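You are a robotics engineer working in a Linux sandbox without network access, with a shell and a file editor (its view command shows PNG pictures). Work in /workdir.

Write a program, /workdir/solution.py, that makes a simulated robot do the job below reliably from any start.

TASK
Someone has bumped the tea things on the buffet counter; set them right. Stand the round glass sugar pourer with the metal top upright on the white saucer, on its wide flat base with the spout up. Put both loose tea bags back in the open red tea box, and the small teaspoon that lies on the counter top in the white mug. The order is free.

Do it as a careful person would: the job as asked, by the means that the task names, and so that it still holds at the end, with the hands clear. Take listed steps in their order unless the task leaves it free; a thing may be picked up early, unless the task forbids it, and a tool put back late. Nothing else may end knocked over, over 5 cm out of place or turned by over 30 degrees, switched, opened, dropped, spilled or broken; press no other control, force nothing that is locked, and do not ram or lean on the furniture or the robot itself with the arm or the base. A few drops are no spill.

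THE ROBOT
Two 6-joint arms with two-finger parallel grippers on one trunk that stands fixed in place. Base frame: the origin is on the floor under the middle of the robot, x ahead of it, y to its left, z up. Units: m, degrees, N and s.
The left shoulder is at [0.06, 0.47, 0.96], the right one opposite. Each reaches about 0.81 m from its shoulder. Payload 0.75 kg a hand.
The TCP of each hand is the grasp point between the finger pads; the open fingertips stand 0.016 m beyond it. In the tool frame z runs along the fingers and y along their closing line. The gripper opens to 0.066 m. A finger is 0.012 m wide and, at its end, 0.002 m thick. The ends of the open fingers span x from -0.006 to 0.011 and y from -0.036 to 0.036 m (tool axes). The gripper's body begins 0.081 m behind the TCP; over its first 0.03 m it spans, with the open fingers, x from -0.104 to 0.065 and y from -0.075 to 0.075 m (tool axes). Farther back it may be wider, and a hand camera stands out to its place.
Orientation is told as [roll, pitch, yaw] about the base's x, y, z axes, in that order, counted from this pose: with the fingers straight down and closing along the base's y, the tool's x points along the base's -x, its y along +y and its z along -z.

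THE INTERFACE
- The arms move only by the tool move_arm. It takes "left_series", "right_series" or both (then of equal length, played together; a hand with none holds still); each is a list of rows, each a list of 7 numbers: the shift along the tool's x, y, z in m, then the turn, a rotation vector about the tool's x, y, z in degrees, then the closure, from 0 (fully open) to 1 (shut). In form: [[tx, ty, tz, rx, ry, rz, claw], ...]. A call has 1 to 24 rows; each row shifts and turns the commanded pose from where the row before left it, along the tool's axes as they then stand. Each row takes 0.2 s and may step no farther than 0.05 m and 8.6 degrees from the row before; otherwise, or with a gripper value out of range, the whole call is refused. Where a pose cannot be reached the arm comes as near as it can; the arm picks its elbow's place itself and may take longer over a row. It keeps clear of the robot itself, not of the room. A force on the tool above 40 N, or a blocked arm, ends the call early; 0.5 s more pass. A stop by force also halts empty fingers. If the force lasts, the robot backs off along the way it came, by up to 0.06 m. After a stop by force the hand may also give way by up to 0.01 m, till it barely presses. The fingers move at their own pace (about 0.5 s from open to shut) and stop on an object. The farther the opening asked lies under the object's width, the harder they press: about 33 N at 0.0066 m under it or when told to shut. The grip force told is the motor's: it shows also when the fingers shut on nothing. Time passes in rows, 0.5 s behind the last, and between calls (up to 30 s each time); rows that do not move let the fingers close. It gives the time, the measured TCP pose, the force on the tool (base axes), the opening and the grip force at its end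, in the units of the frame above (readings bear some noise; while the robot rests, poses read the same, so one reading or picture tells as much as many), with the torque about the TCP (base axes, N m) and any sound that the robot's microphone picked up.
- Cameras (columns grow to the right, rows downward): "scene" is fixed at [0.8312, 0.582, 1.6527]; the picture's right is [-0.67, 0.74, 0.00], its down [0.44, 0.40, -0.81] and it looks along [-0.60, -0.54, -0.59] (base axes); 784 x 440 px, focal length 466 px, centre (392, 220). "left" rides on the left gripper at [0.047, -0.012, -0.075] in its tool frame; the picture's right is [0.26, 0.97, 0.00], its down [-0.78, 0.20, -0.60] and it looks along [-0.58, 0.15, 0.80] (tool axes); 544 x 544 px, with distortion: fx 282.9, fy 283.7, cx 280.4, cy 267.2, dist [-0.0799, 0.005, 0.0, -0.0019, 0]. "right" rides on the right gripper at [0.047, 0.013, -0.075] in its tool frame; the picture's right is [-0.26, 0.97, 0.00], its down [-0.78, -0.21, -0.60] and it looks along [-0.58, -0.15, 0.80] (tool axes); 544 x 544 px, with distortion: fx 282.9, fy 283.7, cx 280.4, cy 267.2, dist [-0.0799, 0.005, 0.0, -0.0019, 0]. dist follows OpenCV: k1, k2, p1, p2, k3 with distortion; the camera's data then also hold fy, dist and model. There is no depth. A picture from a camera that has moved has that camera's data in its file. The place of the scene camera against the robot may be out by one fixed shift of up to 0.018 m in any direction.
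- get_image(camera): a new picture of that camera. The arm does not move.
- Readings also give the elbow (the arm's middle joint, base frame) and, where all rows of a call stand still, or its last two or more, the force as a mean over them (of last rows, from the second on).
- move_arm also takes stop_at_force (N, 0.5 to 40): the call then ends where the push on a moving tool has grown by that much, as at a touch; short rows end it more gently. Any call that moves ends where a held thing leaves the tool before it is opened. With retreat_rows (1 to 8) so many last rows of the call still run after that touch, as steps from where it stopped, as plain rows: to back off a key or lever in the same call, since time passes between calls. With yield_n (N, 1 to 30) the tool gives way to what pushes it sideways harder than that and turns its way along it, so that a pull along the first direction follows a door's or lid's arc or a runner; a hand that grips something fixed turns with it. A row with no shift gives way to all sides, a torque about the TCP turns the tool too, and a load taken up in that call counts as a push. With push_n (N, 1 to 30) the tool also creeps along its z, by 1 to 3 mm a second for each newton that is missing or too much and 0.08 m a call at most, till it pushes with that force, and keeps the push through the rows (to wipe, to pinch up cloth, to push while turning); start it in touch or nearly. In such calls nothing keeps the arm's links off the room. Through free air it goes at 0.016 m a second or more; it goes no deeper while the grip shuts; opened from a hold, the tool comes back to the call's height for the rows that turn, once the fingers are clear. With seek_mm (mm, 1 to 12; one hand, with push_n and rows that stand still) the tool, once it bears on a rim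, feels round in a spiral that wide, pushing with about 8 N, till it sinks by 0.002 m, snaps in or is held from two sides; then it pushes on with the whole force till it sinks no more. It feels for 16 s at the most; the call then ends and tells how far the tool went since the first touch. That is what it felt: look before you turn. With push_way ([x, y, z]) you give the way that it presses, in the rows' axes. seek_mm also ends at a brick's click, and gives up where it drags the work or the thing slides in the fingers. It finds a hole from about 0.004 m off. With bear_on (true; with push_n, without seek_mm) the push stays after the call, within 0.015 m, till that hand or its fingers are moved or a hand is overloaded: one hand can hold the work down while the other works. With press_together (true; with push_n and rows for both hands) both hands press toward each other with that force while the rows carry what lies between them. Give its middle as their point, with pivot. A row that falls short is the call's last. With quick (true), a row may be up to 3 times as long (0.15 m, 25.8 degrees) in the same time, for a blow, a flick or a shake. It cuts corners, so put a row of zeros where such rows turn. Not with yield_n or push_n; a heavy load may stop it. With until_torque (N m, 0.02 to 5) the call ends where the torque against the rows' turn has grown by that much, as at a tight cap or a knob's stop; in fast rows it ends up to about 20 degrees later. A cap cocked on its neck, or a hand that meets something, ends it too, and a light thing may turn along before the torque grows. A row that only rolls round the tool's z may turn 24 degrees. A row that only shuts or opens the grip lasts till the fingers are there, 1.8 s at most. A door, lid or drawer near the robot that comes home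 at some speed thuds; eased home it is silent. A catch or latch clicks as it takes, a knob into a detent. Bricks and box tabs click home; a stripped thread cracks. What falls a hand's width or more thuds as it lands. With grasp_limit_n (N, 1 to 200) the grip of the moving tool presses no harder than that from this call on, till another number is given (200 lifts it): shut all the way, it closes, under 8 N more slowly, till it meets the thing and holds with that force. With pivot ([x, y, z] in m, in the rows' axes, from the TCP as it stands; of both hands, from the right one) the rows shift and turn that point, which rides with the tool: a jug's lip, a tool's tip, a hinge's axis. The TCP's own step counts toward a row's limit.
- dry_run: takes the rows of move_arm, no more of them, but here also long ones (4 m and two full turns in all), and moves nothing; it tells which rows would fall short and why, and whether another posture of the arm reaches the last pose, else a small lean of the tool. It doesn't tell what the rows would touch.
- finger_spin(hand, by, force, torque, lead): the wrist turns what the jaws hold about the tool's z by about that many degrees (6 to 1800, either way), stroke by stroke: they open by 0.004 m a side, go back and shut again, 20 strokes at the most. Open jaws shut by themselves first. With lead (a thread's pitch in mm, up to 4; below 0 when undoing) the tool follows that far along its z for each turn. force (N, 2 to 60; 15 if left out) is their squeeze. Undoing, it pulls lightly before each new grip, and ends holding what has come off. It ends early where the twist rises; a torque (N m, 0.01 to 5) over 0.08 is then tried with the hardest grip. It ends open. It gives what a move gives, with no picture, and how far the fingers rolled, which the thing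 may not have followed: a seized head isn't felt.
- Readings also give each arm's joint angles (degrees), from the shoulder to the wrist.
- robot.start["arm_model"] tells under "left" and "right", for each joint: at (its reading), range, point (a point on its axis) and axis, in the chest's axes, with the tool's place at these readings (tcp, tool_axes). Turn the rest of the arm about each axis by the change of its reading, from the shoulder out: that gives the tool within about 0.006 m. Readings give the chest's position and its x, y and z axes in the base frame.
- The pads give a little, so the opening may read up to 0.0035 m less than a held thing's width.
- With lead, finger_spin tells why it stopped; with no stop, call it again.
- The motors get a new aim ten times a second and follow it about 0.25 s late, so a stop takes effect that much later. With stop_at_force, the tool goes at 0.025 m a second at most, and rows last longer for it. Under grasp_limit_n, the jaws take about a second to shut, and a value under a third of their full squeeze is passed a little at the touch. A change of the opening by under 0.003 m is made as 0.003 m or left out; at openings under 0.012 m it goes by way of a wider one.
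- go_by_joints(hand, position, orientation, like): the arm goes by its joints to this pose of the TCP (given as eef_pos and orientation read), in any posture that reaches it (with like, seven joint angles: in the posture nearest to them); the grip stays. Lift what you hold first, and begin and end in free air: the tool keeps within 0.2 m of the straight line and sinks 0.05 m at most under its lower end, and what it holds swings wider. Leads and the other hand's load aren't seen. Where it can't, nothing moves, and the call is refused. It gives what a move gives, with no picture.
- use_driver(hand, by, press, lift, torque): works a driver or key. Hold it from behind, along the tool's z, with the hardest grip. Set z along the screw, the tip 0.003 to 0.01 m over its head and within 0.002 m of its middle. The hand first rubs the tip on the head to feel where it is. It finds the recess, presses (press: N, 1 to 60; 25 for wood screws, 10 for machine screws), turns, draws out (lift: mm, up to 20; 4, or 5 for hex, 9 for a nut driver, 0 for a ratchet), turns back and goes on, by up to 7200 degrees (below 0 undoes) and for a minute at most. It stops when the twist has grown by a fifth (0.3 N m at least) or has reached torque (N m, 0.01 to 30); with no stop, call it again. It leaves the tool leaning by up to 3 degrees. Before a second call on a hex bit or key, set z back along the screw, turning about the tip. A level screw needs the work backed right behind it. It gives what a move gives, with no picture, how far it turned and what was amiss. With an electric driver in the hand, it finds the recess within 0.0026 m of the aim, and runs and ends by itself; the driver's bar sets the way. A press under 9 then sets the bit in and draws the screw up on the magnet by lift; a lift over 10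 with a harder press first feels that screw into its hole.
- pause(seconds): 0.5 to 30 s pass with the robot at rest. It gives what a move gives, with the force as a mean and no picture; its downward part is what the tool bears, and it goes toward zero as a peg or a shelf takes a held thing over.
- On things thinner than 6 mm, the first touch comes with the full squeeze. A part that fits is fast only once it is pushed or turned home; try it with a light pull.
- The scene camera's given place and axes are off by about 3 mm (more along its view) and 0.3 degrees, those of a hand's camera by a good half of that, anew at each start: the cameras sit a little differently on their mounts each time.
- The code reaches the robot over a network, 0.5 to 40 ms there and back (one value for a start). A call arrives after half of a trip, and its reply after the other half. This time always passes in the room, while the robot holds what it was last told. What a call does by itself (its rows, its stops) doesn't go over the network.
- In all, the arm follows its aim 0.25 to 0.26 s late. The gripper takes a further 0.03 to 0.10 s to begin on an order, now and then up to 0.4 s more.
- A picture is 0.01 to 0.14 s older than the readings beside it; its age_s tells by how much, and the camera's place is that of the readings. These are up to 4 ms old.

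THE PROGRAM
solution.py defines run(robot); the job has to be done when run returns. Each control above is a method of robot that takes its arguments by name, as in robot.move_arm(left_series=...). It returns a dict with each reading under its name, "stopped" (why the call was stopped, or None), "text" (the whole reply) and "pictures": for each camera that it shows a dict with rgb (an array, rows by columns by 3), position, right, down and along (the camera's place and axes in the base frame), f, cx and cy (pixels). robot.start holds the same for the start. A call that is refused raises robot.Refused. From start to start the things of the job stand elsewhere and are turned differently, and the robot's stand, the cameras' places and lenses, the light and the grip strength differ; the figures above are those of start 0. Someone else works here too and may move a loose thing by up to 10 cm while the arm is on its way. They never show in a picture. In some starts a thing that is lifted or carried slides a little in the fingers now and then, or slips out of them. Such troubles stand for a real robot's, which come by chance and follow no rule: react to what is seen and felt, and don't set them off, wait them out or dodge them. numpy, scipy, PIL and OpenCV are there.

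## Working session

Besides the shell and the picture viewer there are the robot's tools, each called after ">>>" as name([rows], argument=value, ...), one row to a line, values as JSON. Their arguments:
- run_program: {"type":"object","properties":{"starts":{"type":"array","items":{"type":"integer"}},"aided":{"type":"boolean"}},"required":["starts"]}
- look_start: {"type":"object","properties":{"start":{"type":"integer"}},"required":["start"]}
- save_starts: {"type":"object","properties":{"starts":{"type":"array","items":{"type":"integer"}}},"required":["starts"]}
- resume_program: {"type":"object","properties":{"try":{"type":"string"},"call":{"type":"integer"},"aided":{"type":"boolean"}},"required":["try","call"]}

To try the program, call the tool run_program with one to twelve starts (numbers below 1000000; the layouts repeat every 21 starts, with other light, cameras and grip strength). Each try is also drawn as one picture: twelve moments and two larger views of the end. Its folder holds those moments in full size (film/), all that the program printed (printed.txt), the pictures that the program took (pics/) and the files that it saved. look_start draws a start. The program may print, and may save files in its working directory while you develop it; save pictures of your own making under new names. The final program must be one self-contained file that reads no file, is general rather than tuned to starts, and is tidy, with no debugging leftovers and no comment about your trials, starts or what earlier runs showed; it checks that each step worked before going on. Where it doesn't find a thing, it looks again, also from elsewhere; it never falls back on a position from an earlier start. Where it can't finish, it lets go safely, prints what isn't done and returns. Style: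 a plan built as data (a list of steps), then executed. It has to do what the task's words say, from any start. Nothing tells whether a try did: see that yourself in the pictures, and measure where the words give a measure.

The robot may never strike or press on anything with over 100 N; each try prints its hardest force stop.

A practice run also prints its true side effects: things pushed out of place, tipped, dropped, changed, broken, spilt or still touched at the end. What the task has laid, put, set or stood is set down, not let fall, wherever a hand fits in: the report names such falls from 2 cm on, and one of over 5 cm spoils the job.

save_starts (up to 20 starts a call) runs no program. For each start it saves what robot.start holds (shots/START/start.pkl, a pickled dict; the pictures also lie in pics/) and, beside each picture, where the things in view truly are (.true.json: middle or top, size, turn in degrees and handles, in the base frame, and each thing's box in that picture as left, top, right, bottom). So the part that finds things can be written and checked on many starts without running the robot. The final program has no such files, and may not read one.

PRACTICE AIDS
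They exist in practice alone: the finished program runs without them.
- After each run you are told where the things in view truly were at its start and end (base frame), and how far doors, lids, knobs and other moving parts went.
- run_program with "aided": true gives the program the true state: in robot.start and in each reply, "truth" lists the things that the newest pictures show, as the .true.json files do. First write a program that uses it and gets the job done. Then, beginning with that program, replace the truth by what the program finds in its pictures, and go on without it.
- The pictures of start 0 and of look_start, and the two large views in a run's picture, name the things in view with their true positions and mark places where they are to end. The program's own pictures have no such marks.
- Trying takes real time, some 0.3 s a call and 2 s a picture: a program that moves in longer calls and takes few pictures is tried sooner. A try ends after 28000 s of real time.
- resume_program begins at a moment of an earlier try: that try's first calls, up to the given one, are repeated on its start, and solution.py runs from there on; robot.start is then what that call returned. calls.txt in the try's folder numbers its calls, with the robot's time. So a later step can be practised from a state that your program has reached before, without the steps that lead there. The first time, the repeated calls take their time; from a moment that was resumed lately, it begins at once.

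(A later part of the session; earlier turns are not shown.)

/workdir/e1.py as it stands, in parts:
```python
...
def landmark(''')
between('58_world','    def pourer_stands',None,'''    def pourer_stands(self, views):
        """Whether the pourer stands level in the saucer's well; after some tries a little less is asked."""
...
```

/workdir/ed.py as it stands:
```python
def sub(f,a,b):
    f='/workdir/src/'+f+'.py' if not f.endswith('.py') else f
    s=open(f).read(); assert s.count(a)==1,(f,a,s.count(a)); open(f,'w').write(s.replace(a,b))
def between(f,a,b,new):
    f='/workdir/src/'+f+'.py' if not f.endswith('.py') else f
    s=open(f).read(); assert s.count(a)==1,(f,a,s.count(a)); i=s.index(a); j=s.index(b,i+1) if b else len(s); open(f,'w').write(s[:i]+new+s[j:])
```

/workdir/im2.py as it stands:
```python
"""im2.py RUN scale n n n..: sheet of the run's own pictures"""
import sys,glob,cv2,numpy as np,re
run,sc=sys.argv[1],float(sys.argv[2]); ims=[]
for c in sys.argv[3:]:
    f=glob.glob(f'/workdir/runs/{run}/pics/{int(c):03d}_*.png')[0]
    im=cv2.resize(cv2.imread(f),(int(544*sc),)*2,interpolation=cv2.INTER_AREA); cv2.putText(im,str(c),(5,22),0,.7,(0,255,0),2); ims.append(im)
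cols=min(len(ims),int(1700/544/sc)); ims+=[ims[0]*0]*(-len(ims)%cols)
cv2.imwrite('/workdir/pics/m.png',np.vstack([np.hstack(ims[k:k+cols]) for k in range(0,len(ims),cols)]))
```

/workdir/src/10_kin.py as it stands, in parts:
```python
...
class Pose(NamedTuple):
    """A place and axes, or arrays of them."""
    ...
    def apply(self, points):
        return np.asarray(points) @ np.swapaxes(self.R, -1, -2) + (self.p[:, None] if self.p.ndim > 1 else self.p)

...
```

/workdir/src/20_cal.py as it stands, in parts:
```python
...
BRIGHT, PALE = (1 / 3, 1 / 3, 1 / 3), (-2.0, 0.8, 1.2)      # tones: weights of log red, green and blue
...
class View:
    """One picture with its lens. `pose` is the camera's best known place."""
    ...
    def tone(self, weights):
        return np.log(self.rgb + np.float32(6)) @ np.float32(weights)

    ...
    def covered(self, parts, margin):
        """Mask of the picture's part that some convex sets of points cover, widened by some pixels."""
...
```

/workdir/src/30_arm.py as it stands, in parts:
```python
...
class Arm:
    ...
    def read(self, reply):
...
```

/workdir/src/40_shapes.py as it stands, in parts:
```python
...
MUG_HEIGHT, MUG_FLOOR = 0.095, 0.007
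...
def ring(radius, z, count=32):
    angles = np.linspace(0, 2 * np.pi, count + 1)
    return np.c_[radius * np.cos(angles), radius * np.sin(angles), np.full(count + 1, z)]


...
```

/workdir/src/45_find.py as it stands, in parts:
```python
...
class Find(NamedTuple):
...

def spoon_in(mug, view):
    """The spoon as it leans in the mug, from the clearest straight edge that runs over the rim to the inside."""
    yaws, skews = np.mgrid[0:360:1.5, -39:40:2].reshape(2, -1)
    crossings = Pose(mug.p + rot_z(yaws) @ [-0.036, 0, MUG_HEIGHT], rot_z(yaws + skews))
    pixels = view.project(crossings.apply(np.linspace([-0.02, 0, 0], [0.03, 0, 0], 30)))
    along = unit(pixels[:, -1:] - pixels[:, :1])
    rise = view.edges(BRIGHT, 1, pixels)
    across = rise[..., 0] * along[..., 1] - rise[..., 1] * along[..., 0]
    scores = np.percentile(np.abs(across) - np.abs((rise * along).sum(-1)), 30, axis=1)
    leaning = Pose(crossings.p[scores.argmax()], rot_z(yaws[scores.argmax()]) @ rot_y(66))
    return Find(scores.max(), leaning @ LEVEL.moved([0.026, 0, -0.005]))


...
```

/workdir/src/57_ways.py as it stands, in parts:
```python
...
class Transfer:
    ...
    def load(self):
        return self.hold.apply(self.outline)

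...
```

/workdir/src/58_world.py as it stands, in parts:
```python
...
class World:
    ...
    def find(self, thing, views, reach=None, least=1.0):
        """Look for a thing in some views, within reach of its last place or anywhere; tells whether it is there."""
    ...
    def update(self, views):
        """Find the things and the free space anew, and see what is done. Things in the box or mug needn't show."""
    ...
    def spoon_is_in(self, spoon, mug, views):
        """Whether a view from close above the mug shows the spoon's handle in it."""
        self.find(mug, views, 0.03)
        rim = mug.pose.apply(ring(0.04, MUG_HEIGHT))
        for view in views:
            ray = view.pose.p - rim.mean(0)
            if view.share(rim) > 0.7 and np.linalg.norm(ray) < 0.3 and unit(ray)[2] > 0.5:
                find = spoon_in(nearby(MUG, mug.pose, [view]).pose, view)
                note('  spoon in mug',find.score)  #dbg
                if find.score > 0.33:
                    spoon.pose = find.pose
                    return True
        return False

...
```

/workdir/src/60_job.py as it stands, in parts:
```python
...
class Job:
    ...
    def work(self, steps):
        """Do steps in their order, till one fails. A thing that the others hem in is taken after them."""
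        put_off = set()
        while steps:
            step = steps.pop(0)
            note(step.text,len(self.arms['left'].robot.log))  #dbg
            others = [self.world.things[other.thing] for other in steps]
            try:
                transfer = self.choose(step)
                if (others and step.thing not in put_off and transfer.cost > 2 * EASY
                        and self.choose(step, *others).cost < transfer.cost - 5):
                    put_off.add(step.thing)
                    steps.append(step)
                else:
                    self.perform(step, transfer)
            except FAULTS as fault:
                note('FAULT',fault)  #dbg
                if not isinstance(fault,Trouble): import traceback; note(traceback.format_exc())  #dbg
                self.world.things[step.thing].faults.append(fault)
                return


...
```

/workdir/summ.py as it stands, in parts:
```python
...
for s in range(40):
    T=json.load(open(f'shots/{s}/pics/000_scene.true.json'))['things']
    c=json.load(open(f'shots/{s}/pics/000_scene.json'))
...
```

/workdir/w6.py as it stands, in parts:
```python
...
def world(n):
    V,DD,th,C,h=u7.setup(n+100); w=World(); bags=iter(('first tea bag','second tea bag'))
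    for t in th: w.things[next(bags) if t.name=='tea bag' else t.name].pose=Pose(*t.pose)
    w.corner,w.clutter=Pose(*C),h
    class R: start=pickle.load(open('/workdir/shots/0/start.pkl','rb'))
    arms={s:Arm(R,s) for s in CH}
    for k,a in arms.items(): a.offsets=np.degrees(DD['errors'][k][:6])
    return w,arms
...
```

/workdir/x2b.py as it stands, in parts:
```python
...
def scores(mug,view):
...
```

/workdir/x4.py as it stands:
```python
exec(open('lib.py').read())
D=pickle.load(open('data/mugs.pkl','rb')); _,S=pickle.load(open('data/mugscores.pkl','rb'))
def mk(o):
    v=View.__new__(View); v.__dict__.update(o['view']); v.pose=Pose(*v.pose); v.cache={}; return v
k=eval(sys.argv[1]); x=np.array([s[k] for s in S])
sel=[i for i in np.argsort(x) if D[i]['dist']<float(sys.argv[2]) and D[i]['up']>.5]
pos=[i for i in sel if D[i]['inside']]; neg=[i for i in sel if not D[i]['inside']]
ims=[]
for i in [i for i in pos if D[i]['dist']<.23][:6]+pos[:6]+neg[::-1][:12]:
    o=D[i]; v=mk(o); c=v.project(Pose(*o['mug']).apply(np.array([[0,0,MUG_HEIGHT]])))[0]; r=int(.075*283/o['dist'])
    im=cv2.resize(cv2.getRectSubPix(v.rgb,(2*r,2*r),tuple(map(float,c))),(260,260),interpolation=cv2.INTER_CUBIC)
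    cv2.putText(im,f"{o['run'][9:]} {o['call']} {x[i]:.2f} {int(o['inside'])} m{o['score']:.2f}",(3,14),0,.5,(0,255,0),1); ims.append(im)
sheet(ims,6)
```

```bash
cd /workdir && sed -i 's/{x\[i\]:.2f}/{x[i]:.3f}/' x4.py && python3 x4.py "(6, 0.03, (0.026, 0.042), 1, 2, 95)" .3; python3 - <<'EOF'
import pickle,numpy as np
D,S=pickle.load(open('data/mugscores.pkl','rb'))
g=lambda k:np.array([o[k] for o in D]); ins=g('inside'); x=np.array([s[6, 0.03, (0.026, 0.042), 1, 2, 95] for s in S])
sel=(g('dist')<.3)&(g('up')>.5)
print(np.sort(x[sel&ins])[:40].round(3)); print(np.sort(x[sel&~ins])[-20:].round(3))
sel=(g('score')>.3)&(g('up')>.5)
print((sel&ins).sum(),np.sort(x[sel&ins])[:60].round(3)); print(np.sort(x[sel&~ins])[-20:].round(3))
EOF
```

```text
[0.017 0.028 0.029 0.029 0.032 0.035 0.037 0.039 0.04  0.04  0.042 0.045
 0.048 0.051 0.051 0.066 0.066 0.067 0.068 0.069 0.071 0.071 0.071 0.073
 0.074 0.074 0.077 0.078 0.079 0.079 0.081 0.082 0.084 0.09  0.091 0.092
 0.093 0.094 0.094 0.096]
[0.023 0.023 0.023 0.024 0.024 0.024 0.024 0.024 0.024 0.024 0.025 0.025
 0.026 0.026 0.026 0.027 0.027 0.029 0.03  0.087]
253 [0.014 0.014 0.014 0.015 0.015 0.015 0.015 0.016 0.016 0.017 0.017 0.017
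 0.019 0.02  0.021 0.023 0.024 0.024 0.026 0.028 0.028 0.029 0.029 0.029
 0.03  0.031 0.031 0.031 0.031 0.032 0.032 0.033 0.033 0.034 0.034 0.035
 0.036 0.036 0.037 0.038 0.039 0.04  0.04  0.04  0.042 0.042 0.042 0.043
 0.044 0.044 0.044 0.045 0.048 0.048 0.048 0.048 0.05  0.051 0.051 0.052]
[0.042 0.042 0.043 0.044 0.045 0.047 0.059 0.059 0.074 0.081 0.087 0.093
 0.099 0.107 0.127 0.128 0.133 0.151 0.156 0.162]
```

View /workdir/pics/m.png

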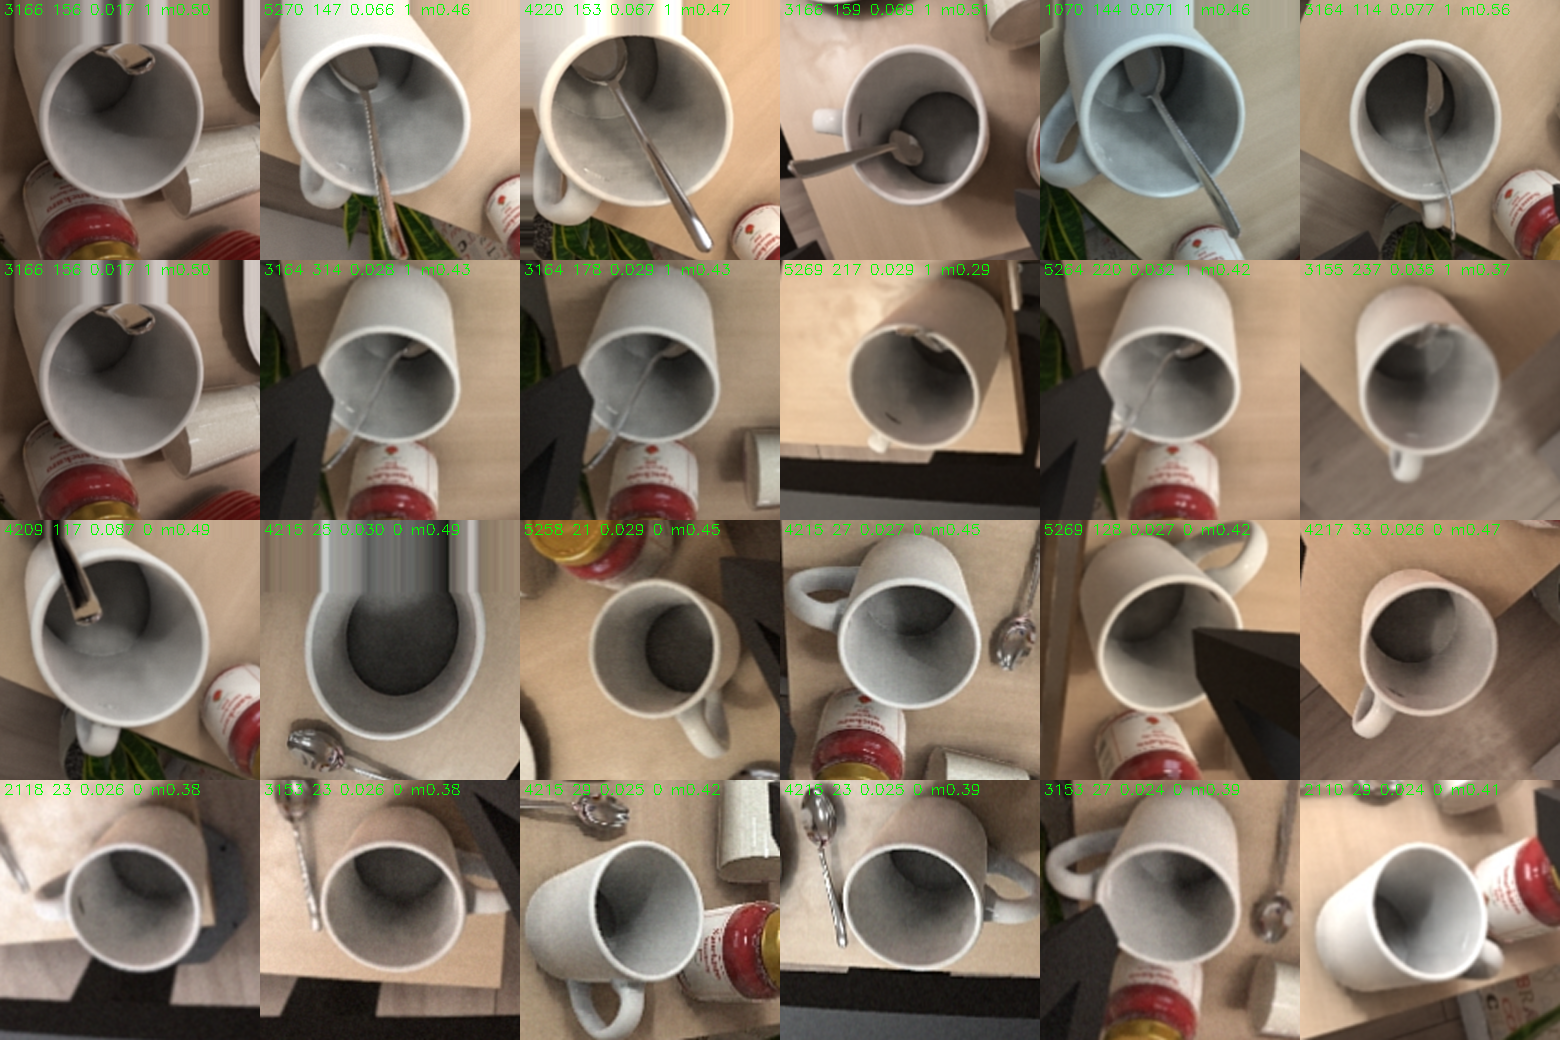

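```bash
cd /workdir && python3 - <<'EOF'
import pickle,numpy as np
np.set_printoptions(linewidth=200)
D,S=pickle.load(open('data/mugscores.pkl','rb'))
g=lambda k:np.array([o[k] for o in D]); ins=g('inside'); d=np.array([s[6, 0.03, (0.026, 0.042), 1, 2, 95] for s in S]); e=np.array([s['e',-.02,.03,'p30'] for s in S])
sel=(g('dist')<.3)&(g('up')>.5); x=d*e
print(np.sort(x[sel&ins])[:40].round(3)); print(np.sort(x[sel&~ins])[-10:].round(3)); print('close',np.sort(x[sel&ins&(g('dist')<.23)])[:8].round(3))
print((e[sel&ins]>.33).mean(),(x[sel&ins]>.02).mean(),(d[sel&ins]>.045).mean())
for o,a,b in zip(D,d,e):
    if o['dist']<.23 and not o['inside']: print(o['run'],o['call'],round(o['up'],2),round(a,3),round(b,2))
EOF
```

```text
[0.002 0.005 0.006 0.006 0.006 0.006 0.007 0.007 0.007 0.008 0.008 0.009 0.009 0.009 0.009 0.01  0.01  0.01  0.011 0.011 0.013 0.015 0.015 0.018 0.019 0.023 0.023 0.024 0.025 0.026 0.027 0.029 0.03
 0.031 0.031 0.032 0.034 0.034 0.034 0.036]
[0.006 0.006 0.006 0.006 0.007 0.007 0.007 0.008 0.008 0.018]
close [0.002 0.025 0.026 0.027 0.029 0.031 0.034 0.034]
0.7121212121212122 0.8106060606060606 0.9166666666666666
023_start2115 25 0.99 0.015 0.07
024_start2106 154 0.86 0.016 0.16
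027_start4209 117 0.92 0.087 0.21
027_start4209 119 0.98 0.018 0.15
027_start4213 164 0.41 0.014 0.23
027_start4213 170 0.39 0.012 0.19
027_start4213 236 0.45 0.009 0.12
027_start4213 252 0.44 0.009 0.14
027_start4213 264 0.45 0.008 0.15
027_start4215 25 0.99 0.03 0.08
028_start5269 25 0.95 0.018 0.21
```

```bash
cd /workdir && python3 - <<'EOF'
from ed import *
sub('45_find','''def spoon_in(mug, view):
    """The spoon as it leans in the mug, from the clearest straight edge that runs over the rim to the inside."""
''','''def detail_in(mug, view):
    """How much fine detail shows inside the mug, which, when empty, is smooth but for the edge of its floor."""
    mouth, floor, foot = (view.covered([mug.apply(ring(*disc))], 0)
                          for disc in ((0.03, MUG_HEIGHT), (0.026, MUG_FLOOR), (0.042, MUG_FLOOR)))
    sharp, soft = (cv2.GaussianBlur(view.tone(BRIGHT), (0, 0), blur) for blur in (1, 2))
    return np.percentile(np.r_[0, np.abs(sharp - soft)[mouth & view.free & (floor | ~foot)]], 95)


def spoon_in(mug, view):
    """The spoon as it leans in the mug, from the clearest straight edge that runs over the rim to the inside."""
''')
sub('45_find','return Find(scores.max(), leaning @','return Find(scores.max() * detail_in(mug, view), leaning @')
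sub('58_world','if find.score > 0.33:','if find.score > 0.02:')
sub('58_world',"shows the spoon's handle in it","shows the spoon in it")
sub('60_job','''                self.world.things[step.thing].faults.append(fault)
''','''                print(f"A try to {step.text} was given up: {fault}.")
                self.world.things[step.thing].faults.append(fault)
''')
EOF
cat > x5.py <<'EOF'
exec(open('lib.py').read())
D=pickle.load(open('data/mugs.pkl','rb'))
def mk(o):
    v=View.__new__(View); v.__dict__.update(o['view']); v.pose=Pose(*v.pose); v.cache={}; return v
D=[o for o in D if o['dist']<.3 and o['up']>.5]
x=np.array([spoon_in(Pose(*o['mug']),mk(o)).score for o in D]); ins=np.array([o['inside'] for o in D]); cl=np.array([o['dist']<.23 for o in D])
print(np.sort(x[ins&cl])[:8],np.sort(x[~ins])[-6:],(x[ins]>.02).mean())
EOF
python3 x5.py; python3 final.py; for s in 6300 6305 6306; do echo $s; ls runs/029_start$s/pics | grep png | tr '\n' ' ' | sed 's/\.png//g;s/_left/L/g;s/_right/R/g;s/000_scene//' | cut -c1-520; echo; done
```

```text
[0.0022 0.0203 0.0237 0.0261 0.0282 0.0284 0.034  0.0382] [0.0062 0.0071 0.0073 0.0077 0.0085 0.0097] 0.8106060606060606
unused in saucer_edges {'eye'}
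unused in bag_edges {'eye'}
unused in spoon_edges {'eye'}
once ['run'] 1901 lines
6300
000L 000R  005L 007L 010L 012L 015L 017L 020L 027R 029R 032R 034R 037R 039R 042R 046L 048L 059L 063L 069L 073L 076L 079L 081L 092L 096L 102L 106R 108R 118R 122R 128R 131R 134R 157L 159L 161L 163L 165L 167L 170L 175R 177R 179R 182R 184R 186R 188R 192R 195R 206R 211R 217R 222L 225L 227L 229L 231L 233L 235L 241R 243R 245R 247R 249R 251R 253R 

6305
000L 000R  005L 007L 010L 012L 015L 017L 020L 027R 029R 032R 034R 037R 039R 042R 046L 048L 051L 058L 060L 062L 065L 067L 069L 072L 078R 080R 082R 085R 087R 089R 092R 098L 100L 103L 105L 107L 110L 112L 118R 120R 122R 124R 127R 129R 131R 135L 137L 147L 151L 157L 162R 166R 178R 181R 186R 188R 191R 205R 210R 216R 220L 223L 233L 236L 241L 247L 249L 251L 253L 255L 257L 259L 265R 267R 269R 271R 273R 275R 277R 

6306
000L 000R  005L 007L 010L 012L 015L 017L 020L 027R 029R 032R 034R 037R 039R 042R 047L 054L 069L 072L 078L 083R 085R 096R 100R 106R 109R 111R 132L 134L 136L 139L 141L 143L 145L 151R 153R 155R 157R 159R 162R 164R 169R 172R 183R 187R 192R 195R 200L 202L 204L 207L 209L 211L 213L 218R 221R 223R 225R 227R 229R 231R 235R 238R 252R 258R 264R 269L 272L 274L 276L 278L 280L 282L 287R 289R 292R 294R 296R 298R 300R 306L 308L 310L 312L 314L 316L 318L 324R 326R 328R 330R 332R 334R 336R 342L 344L 346L 348L 350L 352L 354L 359R 361R
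```

```bash
cd /workdir && python3 - <<'EOF'
from ed import *
sub('58_world','if find.score > 0.02:','if find.score > 0.016:')
EOF
python3 final.py >/dev/null; python3 im2.py 029_start6305 .5 46 48 51 135 137 147 151 157 162 166 178 181 186 188 191 205 210 216; cp pics/m.png pics/a.png; python3 im2.py 029_start6300 .5 69 73 76 79 81 92 106 108 118 131 134 192; python3 -c "
import cv2,numpy as np
cv2.imwrite('pics/m.png',np.vstack([cv2.imread('pics/a.png'),cv2.imread('pics/m.png')]))"
```

```text
(no output)
```

View /workdir/pics/m.png

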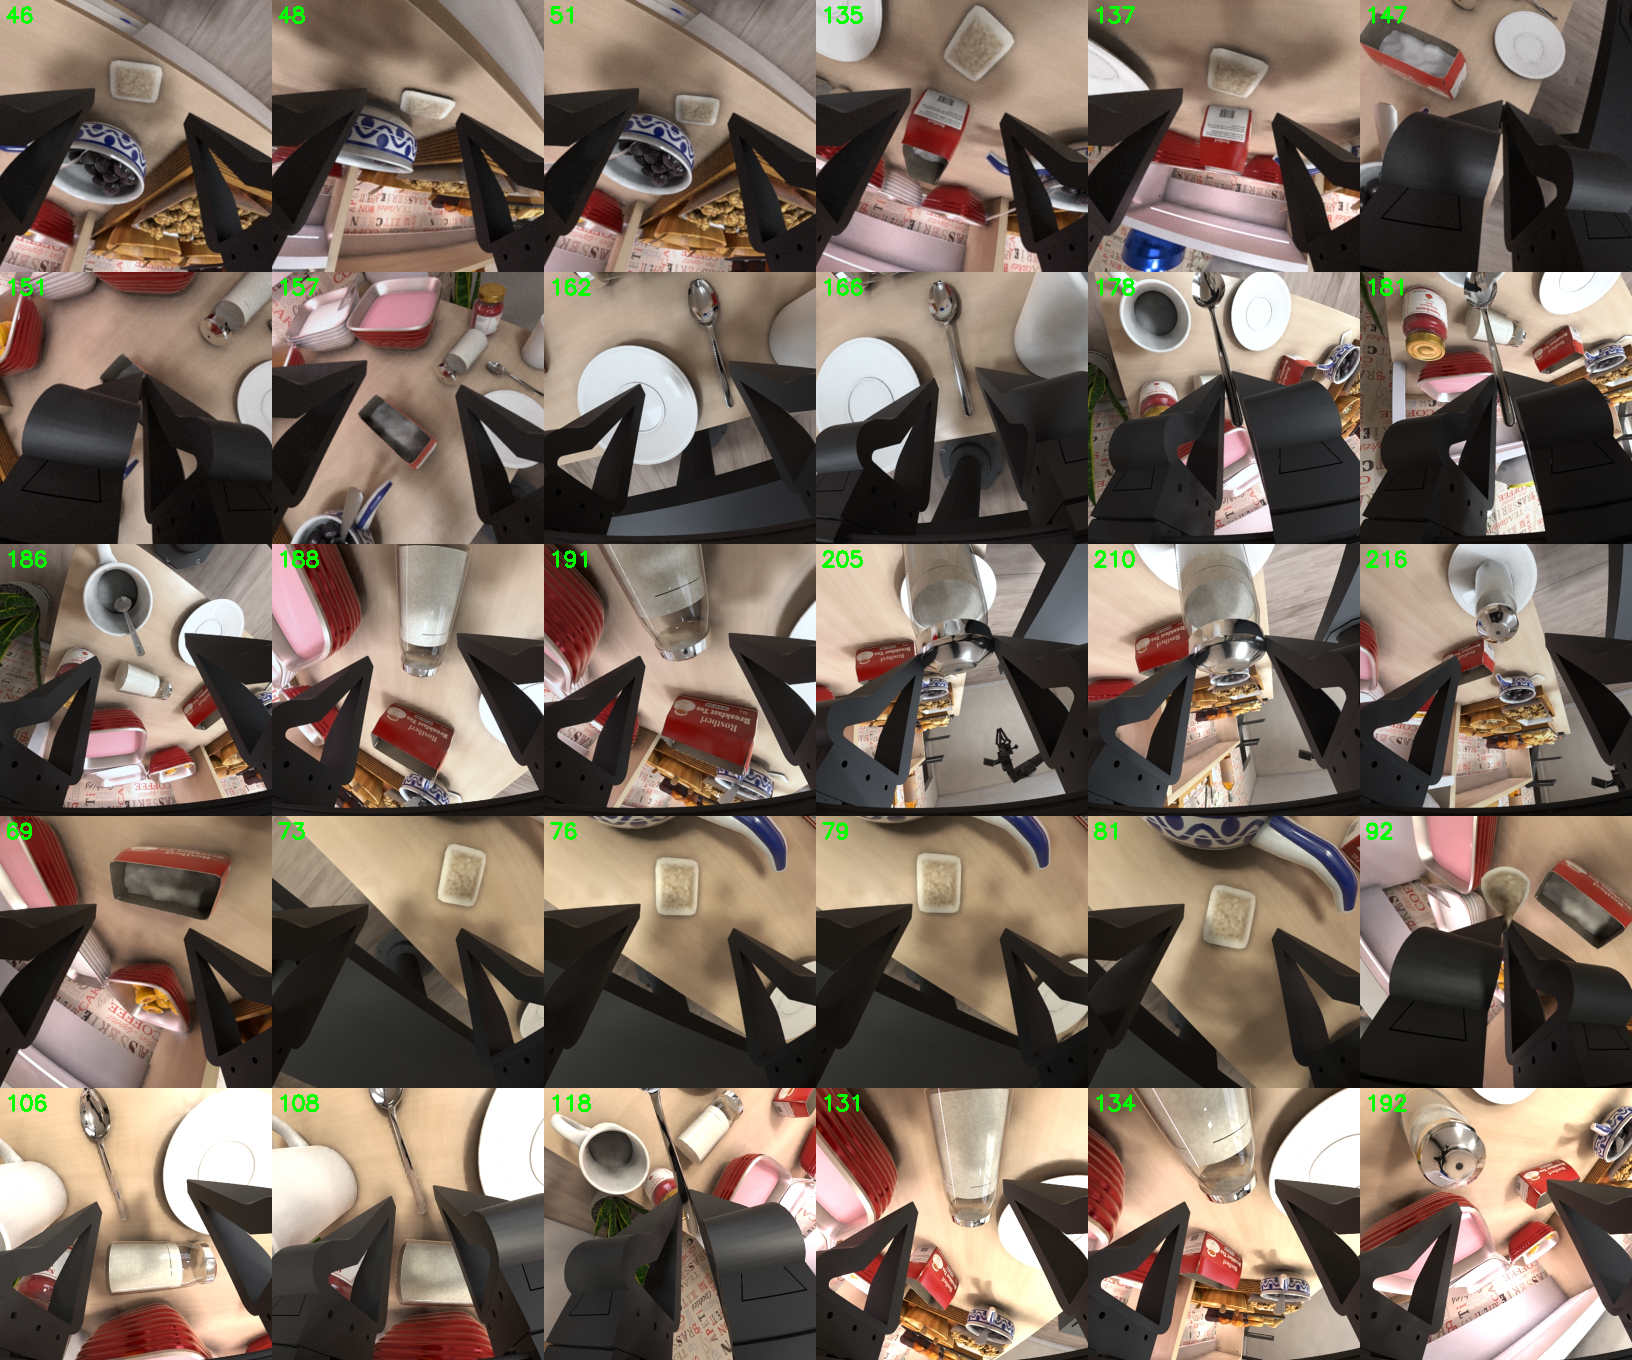

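```bash
cd /workdir && python3 final.py && python3 -c "import solution" && md5sum solution.py && cp solution.py final_v2.py.txt && cat > fv.py <<'EOF'
"""fv.py RUN: end views of a batch"""
import cv2,numpy as np,sys,glob
ims=[]
for d in sorted(glob.glob(f'runs/{sys.argv[1]}_*')):
    im=cv2.imread(d+'/film.png')[620:980,:640].copy(); cv2.putText(im,d.split('start')[1],(5,22),0,.7,(0,255,0),2); ims.append(im)
ims+=[ims[0]*0]*(len(ims)%2)
cv2.imwrite('pics/e.png',np.vstack([np.hstack(ims[k:k+2]) for k in range(0,len(ims),2)]))
EOF
```

```text
unused in saucer_edges {'eye'}
unused in bag_edges {'eye'}
unused in spoon_edges {'eye'}
once ['run'] 1901 lines
c8812cd1409abca7085f7f05d8ee15d8  solution.py
```

>>> run_program(starts=[6307,6308,6309,6310,6311,6312,6313])

```text
start 6307: the program ran to its end; ended at 408 s after 174 calls; force stops 0; side effects: none; picture: runs/030_start6307/film.png
truly, at the start (base frame, m): sugar pourer middle [0.516, -0.011, 0.931], turned -180.0 degrees; saucer middle [0.383, 0.076, 0.91], turned -178.0 degrees; tea bag middle [0.358, 0.201, 0.905], turned 8.0 degrees; tea box middle [0.582, 0.217, 0.939], turned -176.0 degrees; tea bag middle [0.296, 0.327, 0.905], turned 162.0 degrees; teaspoon middle [0.399, -0.061, 0.907], turned 6.0 degrees; mug middle [0.455, -0.173, 0.947], turned -76.0 degrees; walnut half middle [0.367, 0.543, 0.975], turned -77.0 degrees; prune middle [0.371, 0.435, 0.957], turned -142.0 degrees; walnut half middle [0.357, 0.545, 0.962], turned -159.0 degrees; prune middle [0.36, 0.411, 0.948], turned -103.0 degrees; prune middle [0.396, 0.456, 0.95], turned -171.0 degrees; walnut half middle [0.394, 0.543, 0.962], turned -166.0 degrees; prune middle [0.372, 0.443, 0.941], turned -152.0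 degrees; walnut half middle [0.401, 0.56, 0.968], turned 79.0 degrees; walnut half middle [0.358, 0.554, 0.949], turned 127.0 degrees
truly, at the end (base frame, m): sugar pourer middle [0.388, 0.065, 0.976], turned -90.0 degrees; saucer middle [0.383, 0.076, 0.91], turned -178.0 degrees; tea bag middle [0.573, 0.208, 0.932]; tea box middle [0.582, 0.217, 0.939], turned -176.0 degrees; teaspoon middle [0.444, -0.131, 0.973], turned -76.0 degrees; mug middle [0.455, -0.173, 0.947], turned -76.0 degrees; walnut half middle [0.367, 0.543, 0.975], turned -77.0 degrees; prune middle [0.371, 0.435, 0.957], turned -142.0 degrees; walnut half middle [0.357, 0.545, 0.962], turned -159.0 degrees; prune middle [0.36, 0.411, 0.948], turned -103.0 degrees; prune middle [0.396, 0.456, 0.95], turned -170.0 degrees; prune middle [0.372, 0.443, 0.941], turned -152.0 degrees; walnut half middle [0.394, 0.543, 0.962], turned -166.0 degrees; walnut half middle [0.401, 0.56, 0.968], turned 79.0 degrees; walnut half middle [0.345, 0.592, 0.965], turned -97.0 degrees; walnut half middle [0.374, 0.57, 0.96], turned -40.0 degrees

start 6308: the program ran to its end; ended at 480 s after 176 calls; force stops 0; side effects: none; picture: runs/030_start6308/film.png
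truly, at the start (base frame, m): sugar pourer middle [0.575, -0.198, 0.93], turned -22.0 degrees; saucer middle [0.412, -0.113, 0.91], turned 5.0 degrees; tea bag middle [0.337, 0.072, 0.905], turned 81.0 degrees; tea box middle [0.517, 0.028, 0.939], turned -1.0 degrees; tea bag middle [0.34, 0.251, 0.905], turned -19.0 degrees; teaspoon middle [0.325, -0.308, 0.907], turned -94.0 degrees; mug middle [0.417, -0.347, 0.947], turned -175.0 degrees; walnut half middle [0.422, 0.454, 0.974], turned -175.0 degrees; walnut half middle [0.435, 0.488, 0.977], turned -156.0 degrees; walnut half middle [0.427, 0.531, 0.978], turned 21.0 degrees; walnut half middle [0.425, 0.481, 0.965], turned -12.0 degrees; walnut half middle [0.424, 0.435, 0.965], turned -105.0 degrees; walnut half middle [0.449, 0.513, 0.979], turned 21.0 degrees; walnut half middle [0.463, 0.5, 0.986], turned -61.0 degrees; walnut half middle [0.432, 0.521, 0.965], turned 145.0 degrees; walnut half middle [0.451, 0.428, 0.969], turned 127.0 degrees
truly, at the end (base frame, m): sugar pourer middle [0.415, -0.103, 0.976], turned 53.0 degrees; saucer middle [0.412, -0.113, 0.91], turned 5.0 degrees; tea box middle [0.517, 0.028, 0.939], turned -1.0 degrees; teaspoon middle [0.434, -0.324, 0.971], turned -98.0 degrees; mug middle [0.417, -0.347, 0.947], turned -175.0 degrees; walnut half middle [0.422, 0.454, 0.974], turned -175.0 degrees; walnut half middle [0.435, 0.488, 0.977], turned -156.0 degrees; walnut half middle [0.427, 0.531, 0.978], turned 21.0 degrees; walnut half middle [0.425, 0.481, 0.965], turned -12.0 degrees; walnut half middle [0.424, 0.435, 0.965], turned -105.0 degrees; walnut half middle [0.449, 0.513, 0.979], turned 21.0 degrees; walnut half middle [0.463, 0.5, 0.986], turned -61.0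 degrees; walnut half middle [0.432, 0.521, 0.965], turned 145.0 degrees; walnut half middle [0.451, 0.428, 0.969], turned 127.0 degrees; walnut half middle [0.438, 0.383, 0.975], turned -85.0 degrees; walnut half middle [0.431, 0.476, 0.949], turned 57.0 degrees

start 6309: the program ran to its end; ended at 588 s after 231 calls; force stops 0; side effects: none; picture: runs/030_start6309/film.png
truly, at the start (base frame, m): sugar pourer middle [0.583, -0.133, 0.931], turned 14.0 degrees; saucer middle [0.447, -0.041, 0.91], turned -179.0 degrees; tea bag middle [0.421, 0.101, 0.905], turned -66.0 degrees; tea box middle [0.632, 0.084, 0.939], turned -3.0 degrees; tea bag middle [0.389, 0.276, 0.905], turned -147.0 degrees; teaspoon middle [0.42, -0.13, 0.907], turned -152.0 degrees; mug middle [0.443, -0.282, 0.947], turned -77.0 degrees; walnut half middle [0.472, 0.511, 0.974], turned -176.0 degrees; walnut half middle [0.474, 0.492, 0.965], turned -105.0 degrees; walnut half middle [0.488, 0.44, 0.975], turned -85.0 degrees; walnut half middle [0.479, 0.443, 0.962], turned -167.0 degrees; walnut half middle [0.486, 0.545, 0.977], turned -156.0 degrees; walnut half middle [0.476, 0.538, 0.965], turned -13.0 degrees; walnut half middle [0.479, 0.486, 0.951], turned 92.0 degrees; walnut half middle [0.501, 0.484, 0.969], turned 126.0 degrees; walnut half middle [0.481, 0.452, 0.949], turned 119.0 degrees
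truly, at the end (base frame, m): sugar pourer middle [0.447, -0.031, 0.976], turned -72.0 degrees; saucer middle [0.447, -0.04, 0.91], turned -179.0 degrees; tea box middle [0.623, 0.081, 0.939], turned 0.0 degrees; teaspoon middle [0.452, -0.283, 0.972], turned 122.0 degrees; mug middle [0.443, -0.282, 0.947], turned -77.0 degrees; walnut half middle [0.472, 0.511, 0.974], turned -176.0 degrees; walnut half middle [0.474, 0.492, 0.965], turned -105.0 degrees; walnut half middle [0.488, 0.44, 0.975], turned -85.0 degrees; walnut half middle [0.479, 0.443, 0.962], turned -167.0 degrees; walnut half middle [0.486, 0.545, 0.977], turned -156.0 degrees; walnut half middle [0.476, 0.538, 0.965], turned -13.0 degrees; walnut half middle [0.479, 0.486, 0.951], turned 92.0 degrees; walnut half middle [0.501, 0.484, 0.969], turned 126.0 degrees; walnut half middle [0.477, 0.587, 0.978], turned 21.0 degrees; walnut half middle [0.499, 0.465, 0.96], turned -48.0 degrees; walnut half middle [0.494, 0.514, 0.954], turned 39.0 degrees
A try to put the teaspoon in the mug was given up: the teaspoon needs another grip.

start 6310: the program ran to its end; ended at 526 s after 213 calls; force stops 0; side effects: none; picture: runs/030_start6310/film.png
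truly, at the start (base frame, m): sugar pourer middle [0.477, 0.008, 0.931], turned 177.0 degrees; saucer middle [0.329, 0.076, 0.91], turned 10.0 degrees; tea bag middle [0.306, 0.209, 0.905], turned -106.0 degrees; tea box middle [0.464, 0.221, 0.939], turned 3.0 degrees; tea bag middle [0.274, 0.39, 0.905], turned -70.0 degrees; teaspoon middle [0.357, -0.035, 0.907], turned 3.0 degrees; mug middle [0.385, -0.163, 0.947], turned -34.0 degrees; prune middle [0.358, 0.461, 0.957], turned -146.0 degrees; walnut half middle [0.359, 0.569, 0.975], turned -80.0 degrees; prune middle [0.345, 0.438, 0.948], turned -106.0 degrees; prune middle [0.384, 0.481, 0.95], turned -174.0 degrees; prune middle [0.359, 0.469, 0.941], turned -155.0 degrees; walnut half middle [0.35, 0.572, 0.962], turned -162.0 degrees; prune middle [0.398, 0.461, 0.948], turned 178.0 degrees; prune middle [0.42, 0.47, 0.956], turned -178.0 degrees; walnut half middle [0.386, 0.567, 0.962], turned -169.0 degrees
truly, at the end (base frame, m): sugar pourer middle [0.33, 0.082, 0.974], turned -114.0 degrees; saucer middle [0.329, 0.076, 0.91], turned 10.0 degrees; tea bag middle [0.493, 0.207, 0.93]; tea box middle [0.464, 0.221, 0.939], turned 3.0 degrees; tea bag middle [0.491, 0.216, 0.932]; mug middle [0.385, -0.163, 0.947], turned -34.0 degrees; prune middle [0.358, 0.461, 0.957], turned -146.0 degrees; walnut half middle [0.359, 0.569, 0.975], turned -80.0 degrees; prune middle [0.345, 0.438, 0.948], turned -106.0 degrees; prune middle [0.384, 0.481, 0.95], turned -173.0 degrees; prune middle [0.359, 0.469, 0.941], turned -155.0 degrees; walnut half middle [0.35, 0.572, 0.962], turned -162.0 degrees; prune middle [0.398, 0.461, 0.948], turned 178.0 degrees; prune middle [0.42, 0.469, 0.956], turned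 -178.0 degrees; walnut half middle [0.386, 0.567, 0.962], turned -169.0 degrees; prune middle [0.389, 0.442, 0.941], turned -179.0 degrees
A try to stand the sugar pourer on the saucer was given up: the left arm stopped: stopped in row 9 (left hand): the held thing left the tool; the commanded pose is now the measured one.

start 6311: the program ran to its end; ended at 428 s after 160 calls; force stops 0; side effects: none; picture: runs/030_start6311/film.png
truly, at the start (base frame, m): sugar pourer middle [0.582, -0.125, 0.931], turned -179.0 degrees; saucer middle [0.475, -0.054, 0.91], turned -169.0 degrees; tea bag middle [0.433, 0.097, 0.905], turned 89.0 degrees; tea box middle [0.555, 0.087, 0.939], turned 7.0 degrees; tea bag middle [0.366, 0.168, 0.905], turned -98.0 degrees; teaspoon middle [0.465, -0.175, 0.907], turned 7.0 degrees; mug middle [0.452, -0.287, 0.947], turned -109.0 degrees; walnut half middle [0.401, 0.496, 0.974], turned -167.0 degrees; walnut half middle [0.406, 0.477, 0.965], turned -97.0 degrees; walnut half middle [0.41, 0.532, 0.977], turned -148.0 degrees; walnut half middle [0.401, 0.523, 0.965], turned -4.0 degrees; walnut half middle [0.428, 0.428, 0.975], turned -77.0 degrees; walnut half middle [0.396, 0.573, 0.978], turned 29.0 degrees; walnut half middle [0.434, 0.474, 0.969], turned 135.0 degrees; walnut half middle [0.418, 0.43, 0.962], turned -158.0 degrees; walnut half middle [0.42, 0.558, 0.979], turned 29.0 degrees
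truly, at the end (base frame, m): sugar pourer middle [0.474, -0.061, 0.974], turned -124.0 degrees; saucer middle [0.473, -0.055, 0.91], turned -167.0 degrees; tea box middle [0.555, 0.087, 0.939], turned 7.0 degrees; tea bag middle [0.542, 0.074, 0.937]; teaspoon middle [0.468, -0.25, 0.971], turned -120.0 degrees; mug middle [0.452, -0.287, 0.947], turned -109.0 degrees; walnut half middle [0.401, 0.496, 0.974], turned -167.0 degrees; walnut half middle [0.406, 0.477, 0.965], turned -97.0 degrees; walnut half middle [0.41, 0.532, 0.977], turned -148.0 degrees; walnut half middle [0.401, 0.523, 0.965], turned -4.0 degrees; walnut half middle [0.428, 0.428, 0.975], turned -77.0 degrees; walnut half middle [0.396, 0.573, 0.978], turned 29.0 degrees; walnut half middle [0.434, 0.474, 0.969], turned 135.0 degrees; walnut half middle [0.418, 0.43, 0.962], turned -158.0 degrees; walnut half middle [0.42, 0.558, 0.979], turned 29.0 degrees; walnut half middle [0.436, 0.548, 0.986], turned -53.0 degrees

start 6312: the program ran to its end; ended at 448 s after 188 calls; force stops 0; side effects: none; picture: runs/030_start6312/film.png
truly, at the start (base frame, m): sugar pourer middle [0.521, -0.052, 0.931], turned 176.0 degrees; saucer middle [0.42, 0.027, 0.91], turned -170.0 degrees; tea bag middle [0.39, 0.159, 0.905], turned 62.0 degrees; tea box middle [0.592, 0.166, 0.939], turned -96.0 degrees; tea bag middle [0.331, 0.273, 0.905], turned -55.0 degrees; teaspoon middle [0.37, -0.089, 0.907], turned -177.0 degrees; mug middle [0.422, -0.21, 0.947], turned -33.0 degrees; walnut half middle [0.417, 0.513, 0.975], turned -82.0 degrees; walnut half middle [0.408, 0.515, 0.962], turned -163.0 degrees; walnut half middle [0.397, 0.582, 0.974], turned -172.0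 degrees; walnut half middle [0.4, 0.563, 0.965], turned -102.0 degrees; prune middle [0.413, 0.405, 0.957], turned -147.0 degrees; walnut half middle [0.41, 0.525, 0.949], turned 123.0 degrees; walnut half middle [0.427, 0.558, 0.969], turned 130.0 degrees; walnut half middle [0.427, 0.539, 0.96], turned -45.0 degrees; walnut half middle [0.444, 0.51, 0.962], turned -171.0 degrees
truly, at the end (base frame, m): sugar pourer middle [0.415, 0.035, 0.976], turned -106.0 degrees; saucer middle [0.42, 0.027, 0.91], turned -169.0 degrees; tea bag middle [0.611, 0.182, 0.935]; tea box middle [0.592, 0.166, 0.939], turned -96.0 degrees; teaspoon middle [0.421, -0.214, 0.97], turned 133.0 degrees; mug middle [0.422, -0.21, 0.947], turned -33.0 degrees; walnut half middle [0.417, 0.513, 0.975], turned -82.0 degrees; walnut half middle [0.408, 0.515, 0.962], turned -163.0 degrees; walnut half middle [0.397, 0.582, 0.974], turned -172.0 degrees; walnut half middle [0.4, 0.563, 0.965], turned -102.0 degrees; prune middle [0.413, 0.405, 0.957], turned -147.0 degrees; walnut half middle [0.41, 0.525, 0.949], turned 123.0 degrees; walnut half middle [0.427, 0.558, 0.969], turned 130.0 degrees; walnut half middle [0.427, 0.539, 0.96], turned -45.0 degrees; walnut half middle [0.444, 0.51, 0.962], turned -171.0 degrees; walnut half middle [0.406, 0.558, 0.951], turned 95.0 degrees

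start 6313: the program ran to its end; ended at 408 s after 168 calls; force stops 0; side effects: none; picture: runs/030_start6313/film.png
truly, at the start (base frame, m): sugar pourer middle [0.516, -0.129, 0.931], turned 167.0 degrees; saucer middle [0.411, -0.022, 0.91], turned -97.0 degrees; tea bag middle [0.363, 0.141, 0.905], turned 142.0 degrees; tea box middle [0.539, 0.083, 0.939], turned -7.0 degrees; tea bag middle [0.381, 0.248, 0.905], turned 16.0 degrees; teaspoon middle [0.354, -0.153, 0.907], turned -17.0 degrees; mug middle [0.392, -0.253, 0.947], turned -21.0 degrees; walnut half middle [0.487, 0.516, 0.974], turned 179.0 degrees; walnut half middle [0.496, 0.444, 0.975], turned -90.0 degrees; walnut half middle [0.487, 0.497, 0.965], turned -111.0 degrees; walnut half middle [0.488, 0.448, 0.962], turned -172.0 degrees; walnut half middle [0.493, 0.543, 0.965], turned -18.0 degrees; walnut half middle [0.504, 0.549, 0.977], turned -161.0 degrees; walnut half middle [0.492, 0.492, 0.951], turned 86.0 degrees; walnut half middle [0.491, 0.457, 0.949], turned 114.0 degrees; walnut half middle [0.513, 0.488, 0.969], turned 121.0 degrees
truly, at the end (base frame, m): sugar pourer middle [0.41, -0.023, 0.974], turned -129.0 degrees; saucer middle [0.411, -0.022, 0.91], turned -97.0 degrees; tea box middle [0.539, 0.083, 0.939], turned -7.0 degrees; teaspoon middle [0.374, -0.222, 0.972], turned -91.0 degrees; mug middle [0.392, -0.253, 0.947], turned -21.0 degrees; walnut half middle [0.487, 0.516, 0.974], turned 179.0 degrees; walnut half middle [0.496, 0.444, 0.975], turned -90.0 degrees; walnut half middle [0.487, 0.497, 0.965], turned -111.0 degrees; walnut half middle [0.488, 0.448, 0.962], turned -172.0 degrees; walnut half middle [0.493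, 0.543, 0.965], turned -18.0 degrees; walnut half middle [0.492, 0.492, 0.951], turned 86.0 degrees; walnut half middle [0.504, 0.549, 0.977], turned -161.0 degrees; walnut half middle [0.513, 0.488, 0.969], turned 121.0 degrees; walnut half middle [0.51, 0.469, 0.96], turned -53.0 degrees; walnut half middle [0.499, 0.592, 0.978], turned 16.0 degrees; walnut half middle [0.509, 0.517, 0.954], turned 34.0 degrees
```

```bash
cd /workdir && python3 fv.py 030
```

```text
(no output)
```

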